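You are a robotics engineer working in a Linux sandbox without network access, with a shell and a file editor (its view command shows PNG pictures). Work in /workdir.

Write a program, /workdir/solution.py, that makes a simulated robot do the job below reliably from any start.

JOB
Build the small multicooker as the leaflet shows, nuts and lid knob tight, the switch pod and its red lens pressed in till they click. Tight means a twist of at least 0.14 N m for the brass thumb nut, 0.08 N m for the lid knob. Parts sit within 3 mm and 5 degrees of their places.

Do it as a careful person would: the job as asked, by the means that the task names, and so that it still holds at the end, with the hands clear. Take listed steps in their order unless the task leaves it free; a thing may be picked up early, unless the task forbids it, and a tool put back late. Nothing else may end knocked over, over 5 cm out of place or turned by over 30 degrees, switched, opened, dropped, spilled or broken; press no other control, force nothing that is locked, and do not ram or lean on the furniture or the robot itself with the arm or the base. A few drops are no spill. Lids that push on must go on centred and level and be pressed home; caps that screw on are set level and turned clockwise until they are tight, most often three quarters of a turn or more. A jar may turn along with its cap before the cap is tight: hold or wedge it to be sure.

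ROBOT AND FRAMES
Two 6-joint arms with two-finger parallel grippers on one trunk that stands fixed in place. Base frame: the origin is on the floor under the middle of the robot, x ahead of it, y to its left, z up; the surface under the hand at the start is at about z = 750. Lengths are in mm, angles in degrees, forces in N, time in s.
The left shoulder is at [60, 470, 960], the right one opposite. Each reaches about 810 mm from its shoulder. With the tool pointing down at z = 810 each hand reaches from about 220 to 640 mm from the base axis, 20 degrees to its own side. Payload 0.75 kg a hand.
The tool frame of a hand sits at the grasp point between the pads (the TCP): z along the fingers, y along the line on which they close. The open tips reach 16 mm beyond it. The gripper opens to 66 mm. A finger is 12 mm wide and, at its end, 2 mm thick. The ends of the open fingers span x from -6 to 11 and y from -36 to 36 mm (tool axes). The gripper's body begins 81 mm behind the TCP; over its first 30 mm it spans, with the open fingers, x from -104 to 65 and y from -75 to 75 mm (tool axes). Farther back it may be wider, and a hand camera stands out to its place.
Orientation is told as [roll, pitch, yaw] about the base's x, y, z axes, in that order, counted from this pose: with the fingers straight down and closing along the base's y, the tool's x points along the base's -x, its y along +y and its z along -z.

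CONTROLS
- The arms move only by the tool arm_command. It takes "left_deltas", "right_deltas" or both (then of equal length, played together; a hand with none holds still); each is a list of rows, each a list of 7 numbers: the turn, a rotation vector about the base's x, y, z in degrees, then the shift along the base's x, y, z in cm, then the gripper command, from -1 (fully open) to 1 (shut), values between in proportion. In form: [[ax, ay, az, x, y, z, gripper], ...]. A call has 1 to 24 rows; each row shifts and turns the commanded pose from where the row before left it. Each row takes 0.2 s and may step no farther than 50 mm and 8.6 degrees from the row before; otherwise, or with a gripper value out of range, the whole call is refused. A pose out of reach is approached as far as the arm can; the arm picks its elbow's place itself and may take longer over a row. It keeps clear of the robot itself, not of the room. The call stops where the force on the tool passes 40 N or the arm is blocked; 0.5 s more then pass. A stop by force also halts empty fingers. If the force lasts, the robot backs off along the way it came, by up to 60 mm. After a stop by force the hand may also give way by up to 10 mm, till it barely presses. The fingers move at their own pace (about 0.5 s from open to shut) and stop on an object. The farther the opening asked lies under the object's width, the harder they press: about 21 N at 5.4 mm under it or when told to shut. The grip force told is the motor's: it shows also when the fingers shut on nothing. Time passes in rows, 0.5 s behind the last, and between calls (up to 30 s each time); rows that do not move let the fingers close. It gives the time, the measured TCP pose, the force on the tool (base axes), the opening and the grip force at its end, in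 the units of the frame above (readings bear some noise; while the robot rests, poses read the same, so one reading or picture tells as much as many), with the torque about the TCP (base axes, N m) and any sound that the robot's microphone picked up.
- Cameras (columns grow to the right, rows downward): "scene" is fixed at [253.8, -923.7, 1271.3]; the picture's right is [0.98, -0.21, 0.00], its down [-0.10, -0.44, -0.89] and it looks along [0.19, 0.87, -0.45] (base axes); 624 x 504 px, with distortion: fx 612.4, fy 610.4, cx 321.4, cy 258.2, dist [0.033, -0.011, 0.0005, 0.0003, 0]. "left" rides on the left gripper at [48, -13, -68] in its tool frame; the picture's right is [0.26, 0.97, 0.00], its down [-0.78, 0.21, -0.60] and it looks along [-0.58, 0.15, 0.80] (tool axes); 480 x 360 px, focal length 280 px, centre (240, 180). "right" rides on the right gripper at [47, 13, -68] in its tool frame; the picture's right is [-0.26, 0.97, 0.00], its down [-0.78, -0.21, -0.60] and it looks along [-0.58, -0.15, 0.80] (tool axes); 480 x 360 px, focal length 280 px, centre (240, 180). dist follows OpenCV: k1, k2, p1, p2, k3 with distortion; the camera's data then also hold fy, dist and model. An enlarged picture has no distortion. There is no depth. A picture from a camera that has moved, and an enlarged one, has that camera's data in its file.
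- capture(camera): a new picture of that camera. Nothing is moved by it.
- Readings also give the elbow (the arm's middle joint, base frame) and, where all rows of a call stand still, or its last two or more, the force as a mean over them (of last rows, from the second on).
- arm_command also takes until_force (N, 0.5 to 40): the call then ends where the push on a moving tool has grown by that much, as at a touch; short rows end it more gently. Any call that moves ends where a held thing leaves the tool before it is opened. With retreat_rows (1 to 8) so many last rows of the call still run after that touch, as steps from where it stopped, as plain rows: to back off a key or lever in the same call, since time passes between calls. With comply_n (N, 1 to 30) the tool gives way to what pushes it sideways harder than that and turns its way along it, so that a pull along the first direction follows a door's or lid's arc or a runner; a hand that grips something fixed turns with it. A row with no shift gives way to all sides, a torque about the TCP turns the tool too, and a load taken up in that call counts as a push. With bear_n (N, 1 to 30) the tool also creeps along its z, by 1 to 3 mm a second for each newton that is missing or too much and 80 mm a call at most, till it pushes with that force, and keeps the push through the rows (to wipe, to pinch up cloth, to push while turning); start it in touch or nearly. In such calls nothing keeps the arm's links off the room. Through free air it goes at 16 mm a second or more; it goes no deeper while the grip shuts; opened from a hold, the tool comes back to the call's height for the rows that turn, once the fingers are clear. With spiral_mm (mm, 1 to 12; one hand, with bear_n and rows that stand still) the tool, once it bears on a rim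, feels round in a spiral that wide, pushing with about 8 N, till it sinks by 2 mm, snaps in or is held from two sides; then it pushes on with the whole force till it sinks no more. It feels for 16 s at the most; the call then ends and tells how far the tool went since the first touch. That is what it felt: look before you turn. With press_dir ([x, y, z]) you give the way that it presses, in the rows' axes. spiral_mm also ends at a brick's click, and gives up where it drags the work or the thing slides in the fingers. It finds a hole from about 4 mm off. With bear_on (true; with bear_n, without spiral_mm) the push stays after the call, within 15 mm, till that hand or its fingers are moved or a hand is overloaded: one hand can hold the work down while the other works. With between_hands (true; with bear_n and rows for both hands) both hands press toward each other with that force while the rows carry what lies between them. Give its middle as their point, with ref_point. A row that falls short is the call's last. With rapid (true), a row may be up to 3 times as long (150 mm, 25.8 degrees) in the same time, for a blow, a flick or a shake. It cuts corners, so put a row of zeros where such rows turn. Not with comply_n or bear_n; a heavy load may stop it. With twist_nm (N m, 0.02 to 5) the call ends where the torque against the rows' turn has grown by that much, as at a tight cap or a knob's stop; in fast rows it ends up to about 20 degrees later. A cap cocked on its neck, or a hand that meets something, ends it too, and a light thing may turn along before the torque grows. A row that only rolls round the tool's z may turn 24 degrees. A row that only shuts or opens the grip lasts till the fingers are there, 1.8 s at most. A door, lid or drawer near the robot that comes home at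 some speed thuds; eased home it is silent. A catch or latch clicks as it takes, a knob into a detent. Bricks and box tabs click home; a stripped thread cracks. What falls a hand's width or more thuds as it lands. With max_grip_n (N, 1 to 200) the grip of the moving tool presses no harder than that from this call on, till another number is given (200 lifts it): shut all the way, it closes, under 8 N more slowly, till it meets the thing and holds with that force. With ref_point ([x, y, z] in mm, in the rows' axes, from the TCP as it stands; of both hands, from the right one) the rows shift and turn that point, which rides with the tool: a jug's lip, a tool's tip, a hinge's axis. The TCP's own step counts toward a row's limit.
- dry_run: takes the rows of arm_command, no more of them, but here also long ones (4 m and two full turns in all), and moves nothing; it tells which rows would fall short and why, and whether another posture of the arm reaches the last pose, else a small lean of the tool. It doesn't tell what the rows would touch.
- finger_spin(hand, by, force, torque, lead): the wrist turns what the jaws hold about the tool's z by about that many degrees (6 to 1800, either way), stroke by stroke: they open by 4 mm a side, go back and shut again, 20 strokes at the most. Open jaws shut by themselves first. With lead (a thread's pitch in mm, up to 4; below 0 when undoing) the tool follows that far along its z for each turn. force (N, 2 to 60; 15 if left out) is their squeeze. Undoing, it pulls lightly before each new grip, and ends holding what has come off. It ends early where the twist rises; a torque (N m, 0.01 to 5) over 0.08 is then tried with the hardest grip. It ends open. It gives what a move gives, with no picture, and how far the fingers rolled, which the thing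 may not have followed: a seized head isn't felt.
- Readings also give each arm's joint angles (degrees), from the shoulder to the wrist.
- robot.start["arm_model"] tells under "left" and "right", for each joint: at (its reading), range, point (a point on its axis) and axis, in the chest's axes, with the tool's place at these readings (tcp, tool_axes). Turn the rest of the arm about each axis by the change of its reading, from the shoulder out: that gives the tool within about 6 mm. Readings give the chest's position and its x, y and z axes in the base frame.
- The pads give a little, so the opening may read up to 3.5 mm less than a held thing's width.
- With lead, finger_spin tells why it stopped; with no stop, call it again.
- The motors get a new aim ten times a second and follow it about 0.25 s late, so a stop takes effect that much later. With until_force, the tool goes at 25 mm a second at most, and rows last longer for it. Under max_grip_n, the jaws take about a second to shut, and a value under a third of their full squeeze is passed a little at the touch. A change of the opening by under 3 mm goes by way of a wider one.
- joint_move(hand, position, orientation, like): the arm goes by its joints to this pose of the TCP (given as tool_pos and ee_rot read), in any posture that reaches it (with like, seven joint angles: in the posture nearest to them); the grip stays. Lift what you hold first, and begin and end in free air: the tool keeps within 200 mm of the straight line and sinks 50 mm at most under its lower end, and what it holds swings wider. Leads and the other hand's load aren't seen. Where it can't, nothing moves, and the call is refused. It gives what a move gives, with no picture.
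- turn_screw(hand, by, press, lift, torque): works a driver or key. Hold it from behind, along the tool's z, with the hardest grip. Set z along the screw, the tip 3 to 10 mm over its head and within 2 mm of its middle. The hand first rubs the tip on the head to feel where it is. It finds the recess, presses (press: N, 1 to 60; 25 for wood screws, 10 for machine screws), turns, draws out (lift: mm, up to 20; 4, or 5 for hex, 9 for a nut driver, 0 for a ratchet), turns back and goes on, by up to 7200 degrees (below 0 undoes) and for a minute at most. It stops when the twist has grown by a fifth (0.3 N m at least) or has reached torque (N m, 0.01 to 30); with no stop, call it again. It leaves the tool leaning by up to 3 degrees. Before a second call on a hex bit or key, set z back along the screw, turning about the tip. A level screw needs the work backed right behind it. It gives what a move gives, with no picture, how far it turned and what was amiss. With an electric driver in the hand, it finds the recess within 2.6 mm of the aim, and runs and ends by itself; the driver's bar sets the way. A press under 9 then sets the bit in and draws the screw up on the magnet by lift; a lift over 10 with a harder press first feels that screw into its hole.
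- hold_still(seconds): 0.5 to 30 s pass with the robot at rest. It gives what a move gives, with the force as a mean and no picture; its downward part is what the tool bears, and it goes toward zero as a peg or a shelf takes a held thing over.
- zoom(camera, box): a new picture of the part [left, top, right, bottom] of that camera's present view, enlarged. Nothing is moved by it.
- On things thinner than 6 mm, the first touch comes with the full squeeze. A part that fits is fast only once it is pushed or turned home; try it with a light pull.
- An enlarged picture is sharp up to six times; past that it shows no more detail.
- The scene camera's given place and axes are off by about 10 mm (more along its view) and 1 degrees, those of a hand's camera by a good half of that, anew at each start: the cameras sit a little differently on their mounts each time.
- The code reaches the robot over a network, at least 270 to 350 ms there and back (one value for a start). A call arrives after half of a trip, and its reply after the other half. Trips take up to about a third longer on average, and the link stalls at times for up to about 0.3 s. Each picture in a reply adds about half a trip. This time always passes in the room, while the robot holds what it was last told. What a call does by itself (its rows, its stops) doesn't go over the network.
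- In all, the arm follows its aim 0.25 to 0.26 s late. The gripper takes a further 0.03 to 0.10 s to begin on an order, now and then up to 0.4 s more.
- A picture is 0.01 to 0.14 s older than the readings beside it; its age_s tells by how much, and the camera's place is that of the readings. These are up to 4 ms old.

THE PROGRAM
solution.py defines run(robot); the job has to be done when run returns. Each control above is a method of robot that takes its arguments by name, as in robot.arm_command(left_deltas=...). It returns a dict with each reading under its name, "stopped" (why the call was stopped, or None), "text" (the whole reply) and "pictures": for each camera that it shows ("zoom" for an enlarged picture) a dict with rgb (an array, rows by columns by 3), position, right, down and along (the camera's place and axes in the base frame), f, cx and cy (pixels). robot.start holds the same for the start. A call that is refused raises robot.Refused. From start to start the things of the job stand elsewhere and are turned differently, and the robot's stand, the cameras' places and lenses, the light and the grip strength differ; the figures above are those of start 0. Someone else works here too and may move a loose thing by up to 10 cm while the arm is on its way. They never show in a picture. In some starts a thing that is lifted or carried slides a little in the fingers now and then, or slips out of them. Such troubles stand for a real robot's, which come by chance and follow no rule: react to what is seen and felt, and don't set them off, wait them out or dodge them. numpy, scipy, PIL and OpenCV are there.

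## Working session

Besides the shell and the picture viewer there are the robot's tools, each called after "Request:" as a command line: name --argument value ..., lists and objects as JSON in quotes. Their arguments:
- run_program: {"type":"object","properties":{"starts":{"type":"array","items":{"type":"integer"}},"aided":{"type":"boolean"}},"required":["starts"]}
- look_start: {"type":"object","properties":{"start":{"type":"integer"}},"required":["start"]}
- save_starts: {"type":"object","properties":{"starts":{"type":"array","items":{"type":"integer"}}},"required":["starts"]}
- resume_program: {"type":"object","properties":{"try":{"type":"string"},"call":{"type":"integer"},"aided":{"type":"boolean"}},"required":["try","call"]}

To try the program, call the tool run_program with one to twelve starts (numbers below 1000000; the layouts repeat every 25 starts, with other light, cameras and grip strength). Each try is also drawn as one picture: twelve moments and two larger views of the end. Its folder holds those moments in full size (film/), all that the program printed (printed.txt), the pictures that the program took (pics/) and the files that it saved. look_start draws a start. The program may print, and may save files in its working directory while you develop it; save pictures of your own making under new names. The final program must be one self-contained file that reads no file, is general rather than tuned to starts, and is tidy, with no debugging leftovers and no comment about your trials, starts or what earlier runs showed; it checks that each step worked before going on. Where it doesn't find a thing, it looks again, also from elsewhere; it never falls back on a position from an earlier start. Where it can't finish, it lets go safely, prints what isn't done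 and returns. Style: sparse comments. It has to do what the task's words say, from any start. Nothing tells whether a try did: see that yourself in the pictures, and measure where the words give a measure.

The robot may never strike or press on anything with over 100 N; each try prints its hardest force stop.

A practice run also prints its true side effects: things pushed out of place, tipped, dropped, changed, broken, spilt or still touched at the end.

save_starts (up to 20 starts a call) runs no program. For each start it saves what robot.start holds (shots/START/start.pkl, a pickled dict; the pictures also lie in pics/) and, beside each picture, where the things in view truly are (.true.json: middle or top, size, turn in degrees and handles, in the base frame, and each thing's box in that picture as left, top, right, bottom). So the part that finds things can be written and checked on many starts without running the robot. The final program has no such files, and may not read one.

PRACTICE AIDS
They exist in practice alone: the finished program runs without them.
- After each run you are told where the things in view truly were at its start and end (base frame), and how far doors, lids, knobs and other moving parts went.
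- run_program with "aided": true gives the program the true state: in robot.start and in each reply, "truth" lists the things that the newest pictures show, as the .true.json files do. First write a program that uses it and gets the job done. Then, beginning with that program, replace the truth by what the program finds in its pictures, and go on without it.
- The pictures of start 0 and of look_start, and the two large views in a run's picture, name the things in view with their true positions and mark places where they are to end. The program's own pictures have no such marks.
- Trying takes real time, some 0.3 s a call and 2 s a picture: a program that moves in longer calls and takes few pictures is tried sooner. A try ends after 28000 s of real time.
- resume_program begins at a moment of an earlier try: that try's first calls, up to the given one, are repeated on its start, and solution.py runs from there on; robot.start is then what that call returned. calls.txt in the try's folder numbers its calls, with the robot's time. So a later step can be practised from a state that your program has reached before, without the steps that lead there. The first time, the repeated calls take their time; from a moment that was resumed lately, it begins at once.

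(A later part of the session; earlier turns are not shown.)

View /workdir/tmp/m.png

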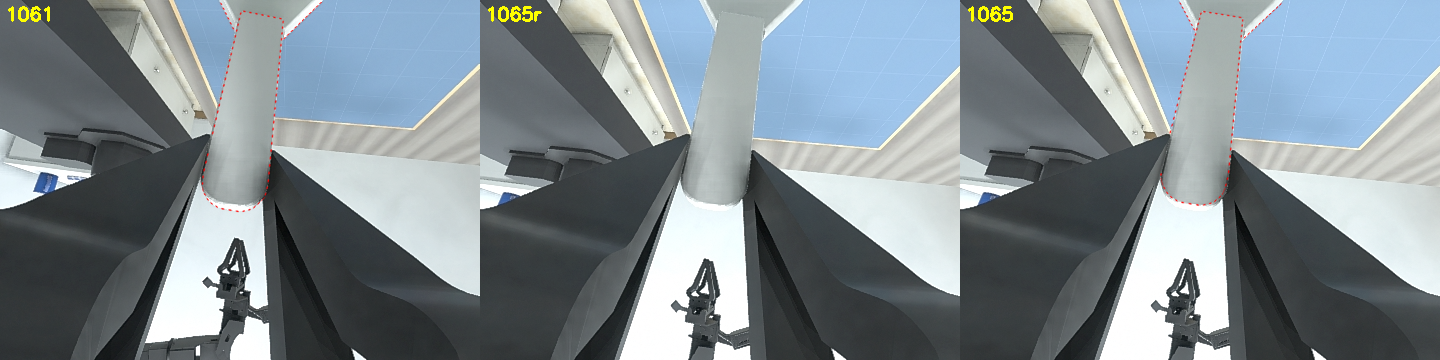

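```bash
cd /workdir && wc -l src/*.py && cat src/i_skills.py
```

```text
   151 src/a_geom.py
   201 src/b_calib.py
   196 src/c_solids.py
   174 src/d_view.py
   206 src/e_rig.py
   222 src/f_parts.py
   272 src/g_world.py
   332 src/h_plan.py
   259 src/i_skills.py
   552 src/j_job.py
  2565 total


# ---------------------------------------------------------------- looking, taking and setting down

# For the left camera: its place, the heading of its sight and its angle from the vertical.
SURVEY = [(290, 420, 1050, 5, 22), (290, 220, 1060, 0, 22), (300, 30, 1040, -10, 28), (500, 150, 1050, 60, 22),
          (560, 480, 1050, -70, 15), (620, 230, 1040, -140, 8), (600, 480, 1050, 130, 8)]
SURVEY_PAIRS = [(0, 2), (1, 1), (2, 0), (3, 4), (5, 6), (4, 3), (6, 5)]


def parking(hand):
    return pose([340, -hand.chain.side * 530, 1010], tool_axes(0))


def demand(condition, complaint):
    if not condition:
        raise Setback(complaint)


class Worker:
    """Moves one arm at a time, finds the parts, takes them and sets them down."""

    def __init__(self, robot):
        self.rig = Rig(robot)
        self.hands, self.world, self.white, self.attempt = self.rig.hands, None, {}, None

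    # ---- moving

    def travel(self, hand, goal):
        for mover, T in [(other, parking(other)) for other in self.hands if other is not hand] + [(hand, goal)]:
            if mover is hand or norm(gap(mover.tool, T)) > 25:
                mover.drift = np.eye(4)
                self.world.shunned.append((mover, T))
                stopped = self.rig.follow({mover: route(self.world, mover, T, 30.0 if mover.held else 45.0)})
                demand(not stopped, stopped)
                self.world.shunned.pop()

    def line(self, hand, goal, step=12.0, **options):
        stopped = self.rig.line(hand, goal, step, **options)
        demand(not stopped, stopped)

    def settle(self, hand, goal, step, tolerance):
        """Brings the finger tips to where they are at the goal; returns what is left, in the tool's axes."""
        for tries in range(6):
            left = (apply(goal, TIP) - apply(hand.tool, TIP)) @ goal[:3, :3]
            near = np.abs(left * [1, 0.7, 0.9]).max() < tolerance and (tries or norm(gap(hand.tool, goal)[:3]) < 2)
            if near or tries == 5 or (tries > 1 and left[2] > 4):
                return left
            self.line(hand, goal, step)

    # ---- looking

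    def view_of(self, hand, picture, camera):
        view, tool = View(picture, camera, self.white[hand]), camera @ inv(self.rig.cal.mount(hand.name))
        if hand.held:
            view.hiders = [(FINGER, tool @ np.diag([1, side, 1, 1]) @ pose(EY * (hand.opening + 1) / 2)) for side in (1, -1)]
        else:
            for corners in finger_corners(hand.opening, 2.0):
                view.cover(apply(tool, corners))
        return view

    def look(self, hand):
        picture = self.rig.shoot(hand)
        self.rig.locate(hand, picture, learn=hand.held is None)
        return self.view_of(hand, picture, hand.camera)

    def look_closely(self, hand, point, radius):
        """An enlarged view of what lies within the radius of the point."""
        lens = self.rig.robot.start["pictures"][hand.name]
        local, frame = apply(inv(hand.camera), point), np.array(lens["rgb"].shape[1::-1]) / 2
        half = frame * np.clip(radius * lens["f"] / local[2] / frame[1], 1 / 6, 1)
        middle = np.clip(local[:2] / local[2] * lens["f"] + [lens["cx"], lens["cy"]], half, 2 * frame - half)
        picture = self.rig.shoot(hand, np.r_[middle - half, middle + half] if half[0] < frame[0] else None)
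        return self.view_of(hand, picture, hand.camera)

    def look_at(self, point, distance, avoid=()):
        """Goes to look at the point; returns the hand and its line of sight."""
        hand, T, sight = vantage(self.world, [hand for hand in self.hands if hand.held is None], point, distance, avoid)
        hand.width = FULL_OPEN
        self.travel(hand, T)
        return hand, sight

    def survey(self):
        """Calibrates both arms on the mat's grid and finds the mat and all parts."""
        rig, cal, shots = self.rig, self.rig.cal, []
        for lower in (0, 35):
            for pair in SURVEY_PAIRS:
                ways = {}
                for hand, (x, y, z, towards, slant) in zip(self.hands, (SURVEY[k] for k in pair)):
                    side = -hand.chain.side
                    camera = pose([x, side * y, z - lower], rot(2, side * towards) @ rot(1, 180 - slant) @ rot(2, 90))
                    ways[hand] = hand.track(camera @ inv(cal.mount(hand.name)))
                rig.follow(ways)
                shots += [(hand, hand.q, rig.shoot(hand)) for hand in self.hands]
            if min(cal.begin([(hand.name, q, picture) for hand, q, picture in shots]).values()) > 2:
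                break
        else:
            raise Setback("the mat's grid does not show")
        rig.follow({hand: hand.track(parking(hand)) for hand in self.hands})
        for hand in self.hands:
            pictures = [picture for h, _, picture in shots if h is hand]
            self.white[hand] = np.median(np.log(4.0 + np.vstack([p["rgb"][mat_pixels(np.float32(p["rgb"]))] for p in pictures])), 0)
            mount, T = cal.mount(hand.name), np.eye(4)
            fingers = View(dict(pictures[0], rgb=np.uint8(np.median([p["rgb"] for p in pictures], 0))), mount)
            for reach in (6, 3, 1.5):
                fit = refine(OPEN_FINGERS, [fingers], T, np.eye(4), about(spread_of(0.3, 3), T, mount[:3, 3]), reach=reach)
                T = fit.T
            if fit.share > 0.8:
                cal.pin(hand.name, TIP - apply(T, TIP))
        views = []
        for hand, q, picture in shots:
            camera = cal.locate(hand.name, q, picture, False)
            views.append(self.view_of(hand, picture, cal.camera(hand.name, q)[0] if camera is None else camera))
        self.world = World(find_mat(views, cal.x[30:]))
        self.find(self.world.things, views)
        self.world.fence_leaflet()

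    def find(self, things, views, near=None):
        """Finds these parts in the views, and takes more where too little shows; first about `near`, if given."""
        world, spots, probed = self.world, self.world.spots(25.0).reshape(-1, 3) + 8 * EZ, []
        for thing in things:
            thing.T = None
        unseen, area, fresh, hunches = np.ones(len(spots), bool), (None, 0.0), list(views), []
        for _ in range(30):
            for thing in [thing for thing in things if thing.T is None and fresh]:
                stand = thing.kind.name == "paddle" and area[0] is None
                merit, T = detect(world, thing, views, *((world.origin + STAND, 30.0) if stand else area))
                if merit > (0.32 if thing.shape.radius > 30 or area[1] == 25 else 0.45):
                    thing.T = T
                elif merit > 0.15:
                    hunches.append((merit, thing, apply(T, thing.kind.middle)))
            missing = [thing for thing in things if thing.T is None]
            if not missing:
                return
            for view in fresh:
                unseen &= ~(view.shows(spots, world.solids()) & (norm(spots - view.camera[:3, 3]) < 1.5 * view.f))
            hunches = sorted((h for h in hunches if h[1].T is None and all(norm(h[2] - p) > 15 for p in probed)), key=lambda h: -h[0])
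            wanted = unseen * (1 + 30 * (norm(spots - near) < 130) if near is not None else 1)
            worth = (norm(spots[:, None] - spots) < 110) @ wanted * unseen
            close = hunches and (hunches[0][0] > 0.3 or worth.max() < 8)
            if not close and not unseen.any():
                break
            point = hunches[0][2] if close else near if near is not None and not views else spots[worth.argmax()]
            unseen &= norm(spots - point) > 40
            probed.append(point)
            try:
                hand, _ = self.look_at(point, max(190, 3 * hunches[0][1].shape.radius) if close else 290)
            except Setback:
                fresh = []
                continue
            fresh = [self.look(hand)] + ([self.look_closely(hand, point, hunches[0][1].shape.radius + 25)] if close else [])
            views, area = views + fresh, (point, 25 if close else 220)
        raise Setback("the %s cannot be found" % missing[0].kind.name)

    def confirm(self, thing, hand):
        """Measures the part under the hand anew; tells whether it still is where it was thought to be."""
        before, shape, others = thing.T, thing.shape, self.world.solids([thing])
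        views = [self.look(hand)]
        if shape.radius > 60:
            spread = about(spread_of([0.6, 0.6, 1.5], [2.5, 2.5, 1]), before, apply(hand.tool, TIP))
            fit = snap(shape, views, before, spread, others, 4.0)
            found = fit.share > 0.42
        else:
            views.append(self.look_closely(hand, thing.middle, shape.radius + 12))
            merit, fit = search(self.world, thing.kind, views, np.r_[thing.middle[:2], self.world.floor(thing.middle)], others, before)
            found = merit > 0.33
        if not found:
            thing.lose(thing.middle)
            self.find([thing], views[:1], thing.last)
            return False
        thing.T = thing.kind.matched(fit.T, before)
        return norm(gap(before, thing.T) / [8, 8, 8, 8, 8, 4]) < 1

    def size_up(self, hand, views, others):
        """Measures how the part sits in the hand."""
        shape, tool, pivot = hand.held.shape, hand.tool, apply(hand.tool, TIP - 3 * EZ)
        before = tool @ hand.taken

        def fitted(T, loose):
            spread = about(spread_of(np.array([1.2, 1.7, 1.2]) * loose, np.array([1.0, 0.4, 1.0]) * loose, tool[:3, :3]), T, pivot)
            twist = np.r_[T[:3, 2], 0, 0, 0] * (4.0 if hand.held.kind.name == "paddle" else 0.0)
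            return snap(shape, views, T, spread + np.outer(twist, twist), others, 1.5 + shape.radius / 30)

        fit = fitted(before, 1)
        if fit.share < (0.5 if shape.radius > 60 else 0.6):
            offsets = np.array(list(itertools.product(np.arange(-9, 10, 1.5), [0], np.arange(-4.5, 13, 1.5)))) @ tool[:3, :3].T
            Ts = [nudged(before, np.r_[tool[:3, :3] @ [a, b, 0], 0, 0, 0], pivot)
                  for a in ((-6, -3, 0, 3, 6) if shape.radius > 60 else (0,)) for b in range(-30, 31, 5)]
            if hand.held.kind.name == "paddle":
                Ts += list(before @ pose((0, 0, 0), rot(2, np.arange(-35, 36, 10.0))))
            scores = np.array([evidence(shape, views, T, offsets, 1.0) for T in Ts])
            slid = max((fitted(shifted(Ts[k], offsets[scores[k].argmax()]), 1.5) for k in np.argsort(-scores.max(1))[:3]),
                       key=lambda f: f.share)
            if slid.share > fit.share + (0.12 if shape.radius > 60 else 0.08) + 15 / (slid.length + 50):
                fit, hand.taken = slid, inv(tool) @ slid.T
        demand(fit.share > 0.33, "the %s does not show in the hand" % hand.held.kind.name)
        hand.hold = inv(tool) @ fit.T
        return fit

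    # ---- handling

    def pick(self, thing, move):
        """Takes the part, unless it has moved; tells whether it did."""
        hand, grip = move.hand, move.grip
        hand.width, self.attempt = grip.opening, (hand, thing.T @ grip.T)
        self.travel(hand, hover(thing.T @ grip.T))
        if not self.confirm(thing, hand):
            return False
        goal = thing.T @ grip.T
        self.settle(hand, hover(goal, 0.3), 20.0, 2.5)
        left = self.settle(hand, goal, 8.0, 1.0)
        demand(norm(left) < 3, "the fingers do not get round the %s" % thing.kind.name)
        self.rig.set_fingers(hand, 0)
        hand.grip = grip
        demand(hand.gripping and hand.opening < grip.width + 3, "the fingers missed the %s" % thing.kind.name)
        hand.held = thing
        hand.hold = hand.taken = shifted(inv(grip.T), left * [1, 0, 1])
        return True

    def release(self, hand):
        hand.held.T = hand.tool @ hand.hold
        self.rig.set_fingers(hand, hand.grip.opening, slack=True)
        hand.held = None
        self.back_off(hand)

    def back_off(self, hand):
        tool = hand.tool
        self.line(hand, hover(tool, 0.25), 6.0, rest=0, touching=True)
        self.line(hand, hover(tool), 20.0)

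    def lay(self, thing, move):
        """Sets the held part down on the table."""
        hand = move.hand
        self.travel(hand, shifted(move.goal, 14 * EZ) @ inv(hand.hold))
        self.size_up(hand, [self.look_closely(hand, apply(hand.tool @ hand.hold, thing.kind.middle), thing.shape.radius + 12)],
                     self.world.solids([thing]))
        goal = thing.kind.matched(move.goal, hand.tool @ hand.hold)
        self.line(hand, shifted(goal, 6 * EZ) @ inv(hand.hold), 8.0, rest=0)
        self.line(hand, shifted(goal, -1.2 * EZ) @ inv(hand.hold), 3.0, touching=True)
        self.release(hand)
        thing.T = shifted(goal, -thing.kind.drop * EZ)

    def press(self, thing):
        """Presses a part home with the finger tips, harder and harder; tells whether it clicked."""
        planner = Planner(self.world, self.hands, thing, [], self.world.things, thing.kind.presses)
        hand, grip = planner.cheapest(*planner.first)
        hand.width, self.attempt = grip.opening, (hand, thing.T @ grip.T)
        self.travel(hand, hover(thing.T @ grip.T, 0.6))
        views = [self.look(hand), self.look_closely(hand, thing.middle, thing.shape.radius + 12)]
        fit = snap(thing.shape, views, thing.T, about(spread_of(2, [2, 2, 1.5]), thing.T, thing.middle), self.world.solids([thing]), 3.0)
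        goal = shifted(thing.T @ grip.T, (apply(fit.T, thing.kind.middle) - thing.middle) * (fit.share > 0.35))
        self.rig.snapped = False
        self.settle(hand, shifted(goal, 5 * EZ), 12.0, 0.8)
        self.line(hand, shifted(goal, EZ), 3.0, touching=True)
        for _ in range(7):
            if self.rig.snapped or self.rig.bear_down(hand, 2.0):
                break
        self.back_off(hand)
        return self.rig.snapped
```

```bash
cd /workdir && cat src/j_job.py
```

```text
# ---------------------------------------------------------------- the job

class Thread:
    """The twist that a screwed part needs, its turns, the finger tips' height over its seat and how far they press down."""

    def __init__(self, twist, turns, tips, press):
        self.twist, self.turns, self.tips, self.press = twist, turns, tips, press


class Step:
    """A part, the part that takes it and its seat there.

    `entry` is the height over the seat at which it goes in, `free` that at which it is let go.
    A `loose` part has so much play that it has to be centred by sight; a `blind` one hides its seat.
    The `dodges` are the offsets from the seat that are tried one after the other.
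    """

    def __init__(self, name, parent, seat, entry, free=0.0, thread=None, loose=False, blind=False, dodges=(np.eye(4),) * 4):
        self.name, self.parent, self.seat, self.entry = name, parent, pose(seat), entry
        self.free, self.thread, self.loose, self.blind, self.dodges = free, thread, loose, blind, dodges


STEPS = [Step("spring", "base", (0, 0, 20.0), 5),
         *[Step("spacer", "base", (*post, 20.0), 27) for post in POSTS],
         Step("plate", "base", (0, 0, 34.0), 13),
         *[Step("nut", "base", (*post, 39.0), 8, 6.3, Thread(0.14, 6.3, 11.5, 0)) for post in POSTS],
         Step("thermostat", "plate", (0, 0, -10.1), 12, 9),
         Step("shell", "base", (0, 0, 20.0), 7, dodges=pose((0, 0, 0), rot(2, [0, 3, -3, 6, -6]))),
         Step("pod", "base", (-108, 0, 12.0), 9.5, 4),
         Step("lens", "pod", (0, 0, 40.0), 6, 5),
         Step("pot", "shell", (0, 0, 28.1), 60, loose=True),
         Step("lid", "pot", (0, 0, 69.3), 7, loose=True, blind=True),
         Step("knob", "lid", (0, 0, 33.1), 7.9, 2.0, Thread(0.08, 2.4, 15.0, 8), loose=True),
         Step("cup", "shell", (0, 101.8, 30.8), 15),
         Step("holder", "shell", (0, -101.85, 30.8), 15),
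         Step("paddle", "holder", (0, 0, 2.0), 44, dodges=pose(np.outer([0, 3.5, -3.5, 0], EY)))]


def step_of(name):
    return next(step for step in STEPS if step.name == name)


def seat_in_base(name):
    return np.eye(4) if name == "base" else seat_in_base(step_of(name).parent) @ step_of(name).seat


@functools.lru_cache(4)
def union(parts):
    """The shape made of these shapes at their offsets."""
    return Shape(*[piece.moved(np.array(offset)) for shape, offset in parts for piece in shape.pieces])


class Screwing:
    """A part that has been set on its thread: the hand that turns it, that hand's first pose and the degrees left."""

    def __init__(self, step, hand):
        self.step, self.hand, self.thing, self.tool = step, hand, hand.held, hand.tool
        self.left, self.caught = 360.0 * step.thread.turns, False


class Job(Worker):
    """Builds the cooker."""

    def __init__(self, robot):
        super().__init__(robot)
        self.site, self.kept, self.fixed, self.done = None, [], [], 0
        self.screwing, self.adrift, self.trusted = None, False, False

    @property
    def base(self):
        return self.world.all("base")[0]

    def seat(self, step):
        return self.world.all(step.parent)[0].T @ step.seat

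    def cooker(self, loose=False):
        """The shape of what is built, the loose parts only if asked for."""
        parts = [t for t in self.world.things if t is self.base or (t.built and (loose or not t.loose))]
        return union(tuple((t.shape, tuple(np.round(apply(inv(self.base.T), t.T[:3, 3]), 2))) for t in parts))

    # ---- getting over setbacks

    def insist(self, action, *arguments):
        """Does something, and tries again after a setback."""
        for left in range(11, -1, -1):
            self.attempt = None
            try:
                return action(*arguments)
            except Exception as setback:
                print("Setback: %s" % setback)
                if not left:
                    raise
                if self.attempt:
                    self.world.shunned.append(self.attempt)
                self.regain()

    def regain(self):
        """Takes the hands back from what they were at, and notes what they have lost."""
        for hand in self.hands:
            where = apply(hand.tool, TIP)
            if self.screwing and hand is self.screwing.hand:
                hand.held = None
            elif hand.held and not hand.gripping:
                hand.held.lose(where)
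                hand.held = None
            if hand.held is None and hand.width == 0:
                self.rig.set_fingers(hand, hand.opening + SPARE, slack=True)
            if self.world and self.world.room(arm_balls(hand, hand.tool, carried_balls(hand)), [hand.held], 20.0).min() < 15:
                self.rig.line(hand, shifted(hand.tool, 25 * EZ) if hand.held else hover(hand.tool), 8.0, touching=True)

    def doubt(self, point):
        """Counts the small parts that lie about the point as lost, so that they are looked at anew."""
        for thing in self.world.things:
            free = not thing.built and thing.T is not None and all(hand.held is not thing for hand in self.hands)
            if free and thing.shape.radius < 45 and norm(thing.middle - point) < 80:
                thing.lose(thing.middle)

    def find_again(self):
        """Looks for the cooker if it seems to have moved, and for the parts that are lost."""
        world, base, things = self.world, self.base, self.world.things
        if self.adrift:
            whole = Thing(Kind("cooker", self.cooker(True), 1, []))
            world.things, world.obstacles[1:] = [t for t in things if not t.built] + [whole], [(whole.shape, base.T)]
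            try:
                self.find([whole], [], base.T[:3, 3])
            finally:
                world.things, world.obstacles[1:] = things, []
            self.shift_cooker(gap(base.T, whole.T), base.T[:3, 3])
            self.adrift, self.trusted, base.built = False, True, self.done > 0
        for thing in things:
            if thing.T is None:
                self.find([thing], [], thing.last)

    # ---- fetching

    def planner(self, thing):
        return Planner(self.world, self.hands, thing, self.kept, self.fixed)

    def fetch(self, thing, aside=False, step=None):
        """Takes the part in the grip that gets it to the step's seat; with `aside`, only sets it down out of the way."""
        step = step or step_of(thing.kind.name)
        for _ in range(16):
            planner = self.planner(thing)
            seat = self.site @ seat_in_base(step.name) if aside else self.seat(step)
            move = planner.plan(shifted(seat, step.free * EZ), step.entry - step.free + 12, step.thread is not None, aside)
            if not self.clear(*planner.blockers(move), thing) and (planner.holder or self.pick(thing, move)):
                self.attempt = move.hand, move.goal @ move.grip.T
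                if move.final:
                    return move
                self.lay(thing, move)
                if aside:
                    return None
        raise Setback("the %s does not get nearer to its place" % thing.kind.name)

    def clear(self, things, outlines, waiting):
        """Sets the smallest of these things down outside the outlines, or else notes it as fixed; tells whether there was any."""
        kept, fixed = self.kept, self.fixed
        for thing in sorted(things, key=lambda t: t.shape.radius)[:1]:
            self.kept, self.fixed = kept + outlines, fixed + [waiting]
            try:
                self.fetch(thing, True)
            except Impasse:
                fixed = fixed + [thing]
            finally:
                self.kept, self.fixed = kept, fixed
        return bool(things)

    def make_way(self):
        """Sets aside those parts that the finished cooker would shut in."""
        world, base = self.world, self.base
        whole = union(tuple((KINDS[name].shape, tuple(seat_in_base(name)[:3, 3])) for name in ("shell", "pod", "lid", "knob", "cup", "holder")))
        for thing in [t for t in world.things if not t.built and t.kind.name != "shell"]:
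            now = self.planner(thing).first[0].min()
            world.obstacles.append((whole, base.T))
            later = self.planner(thing).first[0].min()
            world.obstacles.pop()
            if later > now + (25 if thing.shape.radius > 45 else 8):
                self.clear([thing], [], base)

    def place_base(self):
        """Slides the base to where one arm can work all round it."""
        world, base, crowd = self.world, self.base, None
        for _ in range(20):
            if crowd is None or any(t in self.fixed for t in crowd):
                self.site = choose_site(world, self.hands, self.fixed)
                self.kept = [apply(self.site, np.r_[ring_points(125, 0, 24), BASE.points[::20]])]
            if norm(gap(base.T, self.site)) < 8:
                base.T = upright(base.T, MAT_Z)
                self.site, base.built = base.T, True
                return
            way = np.vstack([apply(T, BASE.points[::20]) for T in (base.T, self.site)])
            crowd = [t for t in world.things if t.kind.name not in ("base", "paddle") and in_the_way(t, base.T, self.site[None])[0]]
            if not self.clear(crowd, [way], base):
                self.slide(base, way)
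        raise Setback("the base does not get to its place")

    def slide(self, base, way):
        planner, whole = self.planner(base), gap(base.T, self.site)
        costs = np.array([planner.options(nudged(base.T, whole * share))[0][0] for share in np.linspace(0, 1, 7)])
        costs = costs[0] + np.maximum.accumulate(costs)[2:] + np.linspace(16, 0, 5)[:, None, None]
        demand(costs.min() < np.inf, "no hand can slide the base")
        k, h, g = np.unravel_index(costs.argmin(), costs.shape)
        hand = self.hands[h]
        moves = [Move(hand, planner.grips[g], nudged(base.T, whole * share / 6), True) for share in range(1, k + 3)]
        things, outlines = (sum(lists, []) for lists in zip(*map(planner.blockers, moves)))
        if not self.clear(things, outlines + [way], base) and self.pick(base, moves[-1]):
            try:
                self.line(hand, moves[-1].goal @ inv(hand.hold), 10.0, touching=True)
            finally:
                self.release(hand)
                base.T = upright(base.T, MAT_Z)
            self.confirm(base, hand)

    # ---- fitting

    def shows(self, fit):
        """Whether enough of the cooker is in sight to go by the fit; if it is, the cooker has to be there."""
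        self.adrift = fit.length > 250 and fit.share < 0.28 and not self.trusted
        demand(not self.adrift, "the cooker is not where it was")
        return fit.length > 250 and fit.share > 0.28

    def find_cooker(self, views, others):
        """Measures the base with what is firm on it as a whole."""
        T = self.base.T
        others = [(shape, U) for shape, U in others if not any(t.built and not t.loose and t.T is U for t in self.world.things)]
        cooker = self.cooker()
        stayed = snap(cooker, views, T, spread_of([0.2, 0.2, 0.4], [1, 1, 0.6]), others, 1.6)
        moved = hunt(cooker, views, T, spread_of([0.2, 0.2, 1.6], [4, 4, 0.6]), others, 8.0)
        turned = max(moved.T @ pose((0, 0, 0), rot(2, np.arange(-12, 12.1, 1.5))),
                     key=lambda U: evidence(cooker, views, U, np.zeros((1, 3)), 1.2)[0])
        moved = max(moved, snap(cooker, views, turned, spread_of([0.2, 0.2, 1.5], [1.5, 1.5, 0.6]), others, 1.6), key=lambda f: f.share)
        fit = moved if moved.share > stayed.share + min(0.07, 100 / (moved.length + 1)) else stayed
        if self.shows(fit):
            self.shift_cooker(gap(T, fit.T), T[:3, 3])

    def find_parent(self, step, views, others):
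        """Measures the part that has the step's seat, and lets what is built follow it; returns the seat's pose."""
        parent = self.world.all(step.parent)[0]
        others = [(shape, T) for shape, T in others if shape is not parent.shape]
        play = 2.0 if parent.loose else 1.0
        spread = about(spread_of([0.25, 0.25, 0.5], [play, play, 0.5]), parent.T, self.seat(step)[:3, 3])
        fit = (hunt if parent.loose else snap)(parent.shape, views, parent.T, spread, others, 2 * play)
        if fit.length < 150 or fit.share < 0.3 or step.blind:
            return self.seat(step)
        self.shift_cooker(gap(parent.T, fit.T), parent.T[:3, 3], parent.loose)
        return fit.T @ step.seat

    def shift_cooker(self, change, pivot, only_loose=False):
        for thing in self.world.things:
            if thing.built and (thing.loose or not only_loose):
                thing.T = nudged(thing.T, change * [0, 0, 1, 1, 1, 0], pivot)

    def line_up(self, step, hand, dodge):
        """Brings the held part just over its seat, looking at both; returns the pose that it is to get, offset by `dodge`."""
        thing, radius, planned = hand.held, hand.held.shape.radius + 10, hand.hold
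        for look in range(4):
            views = [self.look(hand)] if look == 0 or radius > 50 else []
            if radius <= 50:
                views.append(self.look_closely(hand, apply(hand.tool @ hand.hold, thing.kind.middle) - 5 * EZ, radius))
            self.size_up(hand, views[-1:], self.world.solids([thing]))
            slide = hand.hold @ inv(planned)
            demand(norm(turn_of(slide[:3, :3])) < 6 and norm(apply(slide, TIP) - TIP) < 3.5, "the %s has slid in the fingers" % step.name)
            T = hand.tool @ hand.hold
            if look == 0:
                self.find_cooker(views, self.world.solids([thing]) + [(thing.shape, T)])
            seat = thing.kind.matched(self.find_parent(step, views, self.world.solids([thing]) + [(thing.shape, T)]), T)
            if step.thread:
                seat = pose(seat[:3, 3], turn_to(hand.tool[:3, 2], -EZ) @ T[:3, :3])
            seat = seat @ dodge
            over = shifted(seat, (step.entry + 4) * EZ)
            if look and norm(gap(T, over) * [1, 1, 1, 1, 1, 0.5]) < 1.2 + 0.5 * look:
                break
            self.line(hand, over @ inv(hand.hold), 6.0, point=over[:3, 3])
        return seat

    def lower(self, hand, seat, height, step=2.5):
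        """Presses the held part toward this height over the seat; returns the height that it gets to."""
        goal = shifted(seat, height * EZ)
        self.line(hand, goal @ inv(hand.hold), step, point=goal[:3, 3], touching=True)
        return (hand.tool @ hand.hold)[2, 3] - seat[2, 3]

    def wiggle(self, hand, seat, level, radius):
        """Circles about the seat with the held part pressed toward this level."""
        sway = 0 if hand.held.kind.round else np.degrees(0.7 * radius / hand.held.shape.radius)
        Ts = [nudged(seat, np.r_[0, 0, sway * np.sin(2.5 * a), radius * np.cos(a), radius * np.sin(a), level])
              for a in np.linspace(0, 2.4 * np.pi, 13)]
        stopped = self.rig.follow({hand: hand.readings_for(np.array(Ts) @ inv(hand.hold))}, rest=0, touching=True)
        demand(not stopped, stopped)

    def gauge(self, step, hand):
        """Where the held part is seen to be, counted from its seat."""
        thing, T, seat = hand.held, self.base.T, self.seat(step)[:3, 3]
        views = [self.look(hand)]
        views.append(self.look_closely(hand, apply(hand.tool @ hand.hold, thing.kind.middle) - 5 * EZ, thing.shape.radius + 14))
        held = self.size_up(hand, views[1:], self.world.solids([thing])).T
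        fit = snap(self.cooker(), views, T, about(spread_of([0.3, 0.3, 0.5], [1, 1, 1.5]), T, seat), [(thing.shape, held)], 2.5)
        return held[:3, 3] - (apply(fit.T @ inv(T), seat) if fit.share > 0.28 else seat)

    def sink(self, step, hand, seat, radius):
        """Lowers the held part to where it is to be let go, circling if it sticks; tells whether it got there."""
        for height in [step.entry - 4.5] * int(step.entry - step.free > 4) + [step.free - 2]:
            limit = max(height + 3.3, step.entry - 10)
            reached = self.lower(hand, seat, height, 2.5 if height > step.entry - 15 else 5.0)
            if reached > limit and not self.rig.snapped:
                self.wiggle(hand, seat, max(height, reached - 3.5), radius)
                reached = self.lower(hand, seat, height)
            if reached > limit and not self.rig.snapped:
                return False
        return True

    def ease_in(self, step, hand, seat):
        """As `sink`, but by sight and with no push to the side, which would break the pod out of its catch."""
        for height in (step.free - 2, step.free - 4.5):
            self.lower(hand, seat, height)
            off = self.gauge(step, hand)
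            if self.rig.snapped or off[2] < step.entry - 1:
                return True
            if norm(off[:2]) > 1.3:
                break
        return False

    def insert(self, step, hand):
        """Lowers the held part onto its seat."""
        thing = hand.held
        for radius, dodge in zip((1.8, 2.6, 1.8, 3.2, 2.6), step.dodges):
            seat, self.rig.snapped = self.line_up(step, hand, dodge), False
            entered = self.ease_in(step, hand, seat) if step.name == "lens" else self.sink(step, hand, seat, radius)
            upside_down = False
            if entered and step.name == "nut":
                self.lower(hand, seat, -3)
                upside_down = self.gauge(step, hand)[2] < step.free / 3
            if (entered and not upside_down) or (step.blind and radius > 3):
                thing.clicked = self.rig.snapped
                return
            self.line(hand, shifted(seat, (step.entry + 8) * EZ) @ inv(hand.hold), 5.0)
            if upside_down:
                hand.hold = hand.taken = hand.hold @ thing.kind.over
                raise Setback("the nut is upside down")
        raise Setback("the %s does not go in" % step.name)

    def latch(self, new=None):
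        """Presses home what has popped out of its catch again, and the new part."""
        rig = self.rig
        things = [t for name in ("pod", "lens") for t in self.world.all(name) if t.built or t is new]
        for _ in range(3):
            for thing in things:
                if not thing.clicked:
                    thing.clicked = self.press(thing)
                    demand(thing.clicked, "the %s does not click" % thing.kind.name)
                elif rig.pops and self.press(thing):
                    rig.pops -= 1
        if rig.pops:
            print("The pod or its lens may not be fast.")
        rig.pops = 0

    # ---- screwing

    def roll_range(self, hand, tool):
        """The angles between which the wrist is free to roll with the tool at this pose."""
        angles, spin = np.arange(-160, 161, 10.0), hand.chain.side * hand.readings_for(tool)[5]
        balls = arm_balls(hand, tool @ pose(R=rot(2, angles - spin)), BODY_BALLS)[:, :len(BODY_BALLS)]
        barred = angles[self.world.room(balls).min(1) < 3]
        return barred[barred < spin].max(initial=-170) + 10, barred[barred > spin].min(initial=170) - 10

    def regrip(self, work, spin, offset):
        """Lets go of the part on its thread, rolls to `spin` and grips it anew.

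        The part comes to lie `offset` from the wrist's axis, toward the middle of the pads.
        """
        step, hand, thing = work.step, work.hand, work.thing
        self.rig.set_fingers(hand, hand.grip.opening, slack=True)
        hand.held = None
        self.rig.roll(hand, spin, 23)
        seat = self.seat(step)
        T = thing.T = shifted(seat, step.free * max(work.left, 0) / (360 * step.thread.turns) * EZ)
        views = [self.look_closely(hand, thing.middle, thing.shape.radius + 11)]
        fit = snap(thing.shape, views, T, about(spread_of(0.5, [2.5, 2.5, 1.0]), T, T[:3, 3]), (), 4.0)
        if fit.share > 0.35:
            self.shift_cooker(gap(T, fit.T) * [0, 0, 0, 1, 1, 0], T[:3, 3], step.loose)
            thing.T = pose(np.r_[fit.T[:2, 3], T[2, 3]])
            work.caught |= work.left < 360 * (step.thread.turns - 1.2)
        elif not work.caught:
            self.screwing = None
            raise Setback("the %s does not show on its thread" % step.name)
        R = turn_to(hand.tool[:3, 2], -EZ) @ hand.tool[:3, :3]
        aim = np.r_[thing.T[:2, 3], seat[2, 3] + step.thread.tips] - R @ [offset, 0, TIP[2]]
        if step.loose:
            aim += np.clip(self.off_axis(thing) + R @ [offset, 0, 0], -1.5, 1.5)
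        self.settle(hand, pose(aim, R), 6.0, 1.2)
        self.rig.set_fingers(hand, 0, slack=True)
        demand(hand.gripping, "the fingers missed the %s" % step.name)
        hand.held, hand.hold = thing, inv(hand.tool) @ thing.T
        if step.thread.press:
            self.line(hand, shifted(hand.tool, -step.thread.press * EZ), 4.0, touching=True)

    def screw(self, work):
        """Turns the part down stroke by stroke till the twist rises, then tightens it."""
        hand, thread, rig = work.hand, work.step.thread, self.rig
        (low, high), idle, firm = self.roll_range(hand, work.tool), [0.05], 0
        if hand.held is None:
            self.travel(hand, shifted(work.tool, 30 * EZ))
            self.find_cooker([self.look(hand)], self.world.solids())
            self.regrip(work, low, 1.5)
        while True:
            before = hand.spin
            stopped = rig.roll(hand, high, 23 if work.left - (high - before) > 250 else 12, twist_nm=0.04)
            work.left -= hand.spin - before
            idle += [] if stopped else [hand.twist]
            for _ in range(4 if stopped or work.left < -400 else 0):
                self.regrip(work, min(hand.spin, high - 36), TIP[0])
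                twists = []
                while len(twists) < 6 and max(twists, default=0) < 1.5 * thread.twist:
                    rig.roll(hand, hand.spin + 6, 2)
                    twists.append(hand.twist - np.median(idle))
                firm += max(twists) > 1.1 * thread.twist
                if firm > 1:
                    return
                if max(twists) < 0.6 * thread.twist:
                    break
            if work.left < -1300:
                print("The %s may not be tight." % work.step.name)
                return
            self.regrip(work, low, 1.5)

    # ---- the whole

    def off_axis(self, thing):
        """The shift that brings the part onto the cooker's axis."""
        return (self.world.all("shell")[0].T - thing.T)[:3, 3] * [1, 1, 0]

    def inspect(self, step, thing, hand):
        """Tells whether the part lies on its seat, with a look from elsewhere in case of doubt."""
        shape, views, sights = thing.shape, [], []
        for look in range(2):
            if look or shape.radius > 60 or step.loose:
                hand, _ = self.look_at(thing.middle, 130 + shape.radius, sights)
            sights.append(unit(thing.middle - hand.camera[:3, 3]))
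            views.append(self.look(hand))
            if shape.radius < 50:
                views.append(self.look_closely(hand, thing.middle, shape.radius + 14))
            self.find_cooker(views, self.world.solids())
            self.find_parent(step, views, self.world.solids())
            seat, others = thing.kind.matched(self.seat(step), thing.T), self.world.solids([thing])
            play = 2.5 if step.loose else 1.0
            seated = hunt(shape, views, seat, spread_of([0.2, 0.2, 1], [play, play, 0.6]), others, 2.4 * play)
            Ts = [shifted(seated.T, EZ * height) for height in np.arange(0, min(step.entry, 30) + 3, 4.0)]
            fit = max((snap(shape, views, T, about(spread_of(2, [play, play, 2.5]), T, apply(T, thing.kind.middle)), others, 2.0)
                       for T in Ts), key=lambda f: f.share)
            off, thing.T = gap(seated.T, fit.T), fit.T
            lifted = off[5] + np.radians(norm(off[:2])) * norm(thing.kind.hull[:, :2]).max()
            if seated.share > 0.35 and (lifted < 3.5 or seated.share > fit.share - 0.03) and norm(gap(seat, seated.T)[3:]) < 2.6 * play:
                thing.T = pose(np.r_[seated.T[:2, 3], seat[2, 3]], self.seat(step)[:3, :3])
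                return True
        return False

    def centre(self, step, thing):
        """Brings a loose part onto the cooker's axis: the fingers close about that place, but short of a grip."""
        for _ in range(5):
            off = self.off_axis(thing)
            if norm(off) < (1.1 if step.thread else 1.6):
                return
            planner = Planner(self.world, self.hands, thing, self.kept, self.world.things)
            hand, grip = planner.cheapest(*(a[0] for a in planner.options(shifted(thing.T, off), push=unit(off))))
            goal = shifted(thing.T, off) @ grip.T
            hand.width = grip.opening + 2 * norm(off)
            self.travel(hand, hover(goal))
            self.look(hand)
            self.settle(hand, hover(goal, 0.3), 20.0, 2.5)
            self.settle(hand, goal, 8.0, 0.6)
            for width in (grip.width + 1.5, grip.opening):
                self.rig.set_fingers(hand, width)
            self.back_off(hand)
            self.inspect(step, thing, hand)

    def mount(self, step):
        """Fetches a part for the step and sets it on its seat; returns the part and the hand that still holds it."""
        loose = [thing for thing in self.world.all(step.name) if not thing.built]
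        held = [hand.held for hand in self.hands if hand.held in loose]
        thing = (held or sorted(loose, key=lambda t: norm(t.middle - self.seat(step)[:3, 3])))[0]
        try:
            move = self.fetch(thing, step=step)
        except Impasse:
            self.doubt(thing.middle)
            raise
        self.travel(move.hand, shifted(move.goal, (step.entry - step.free + 12) * EZ) @ inv(move.hand.hold))
        self.insert(step, move.hand)
        return thing, move.hand

    def build(self, step):
        self.find_again()
        if not self.base.built:
            self.place_base()
        self.fixed = []
        if step.name == "shell" and not any(hand.held for hand in self.hands):
            self.make_way()
        thing, hand = (self.screwing.thing, self.screwing.hand) if self.screwing else self.mount(step)
        if step.thread:
            self.screwing = self.screwing or Screwing(step, hand)
            self.screw(self.screwing)
        self.release(hand)
        self.latch(thing)
        if not self.inspect(step, thing, hand):
            if step.blind:
                pot = self.world.all("pot")[0]
                pot.T = pose(np.r_[thing.T[:2, 3] + 2.5 * unit(thing.T[:2, 2]), pot.T[2, 3]])
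            demand(thing.clicked or (step.thread and self.screwing.left < 500), "the %s is not on its seat" % step.name)
            thing.T = self.seat(step)
        thing.built, thing.loose = True, step.loose
        self.screwing, self.trusted = None, False

    def work(self):
        if self.world is None:
            self.insist(self.survey)
        for step in STEPS[self.done:]:
            self.insist(self.build, step)
            self.done, self.world.shunned = self.done + 1, []
            if step.loose:
                self.insist(self.centre, step, self.world.all(step.name)[0])

    def withdraw(self):
        """Sets down what is still held, and parks both hands."""
        for hand in self.hands:
            if hand.held:
                self.fetch(hand.held, True)
        for hand in self.hands if self.world else ():
            self.travel(hand, parking(hand))

    def let_go(self):
        """Lowers what is still held till it touches, and lets go of it there."""
        for hand in self.hands:
            if hand.held:
                fall = apply(hand.tool @ hand.hold, hand.held.kind.hull)[:, 2].min() - TABLE_Z
                self.rig.line(hand, shifted(hand.tool, -fall * EZ), 5.0, touching=True, until_force=10)
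                self.rig.set_fingers(hand, hand.grip.opening, slack=True)
                self.rig.line(hand, hover(hand.tool), 10.0)


def run(robot):
    job = Job(robot)
    try:
        job.work()
        print("The multicooker is built.")
    except Exception as setback:
        print("Not done: %s (%s)" % (", ".join(step.name for step in STEPS[job.done:]), setback))
        job.regain()
    try:
        job.insist(job.withdraw)
    except Exception as setback:
        print("The hands are not parked (%s)" % setback)
        job.let_go()
```

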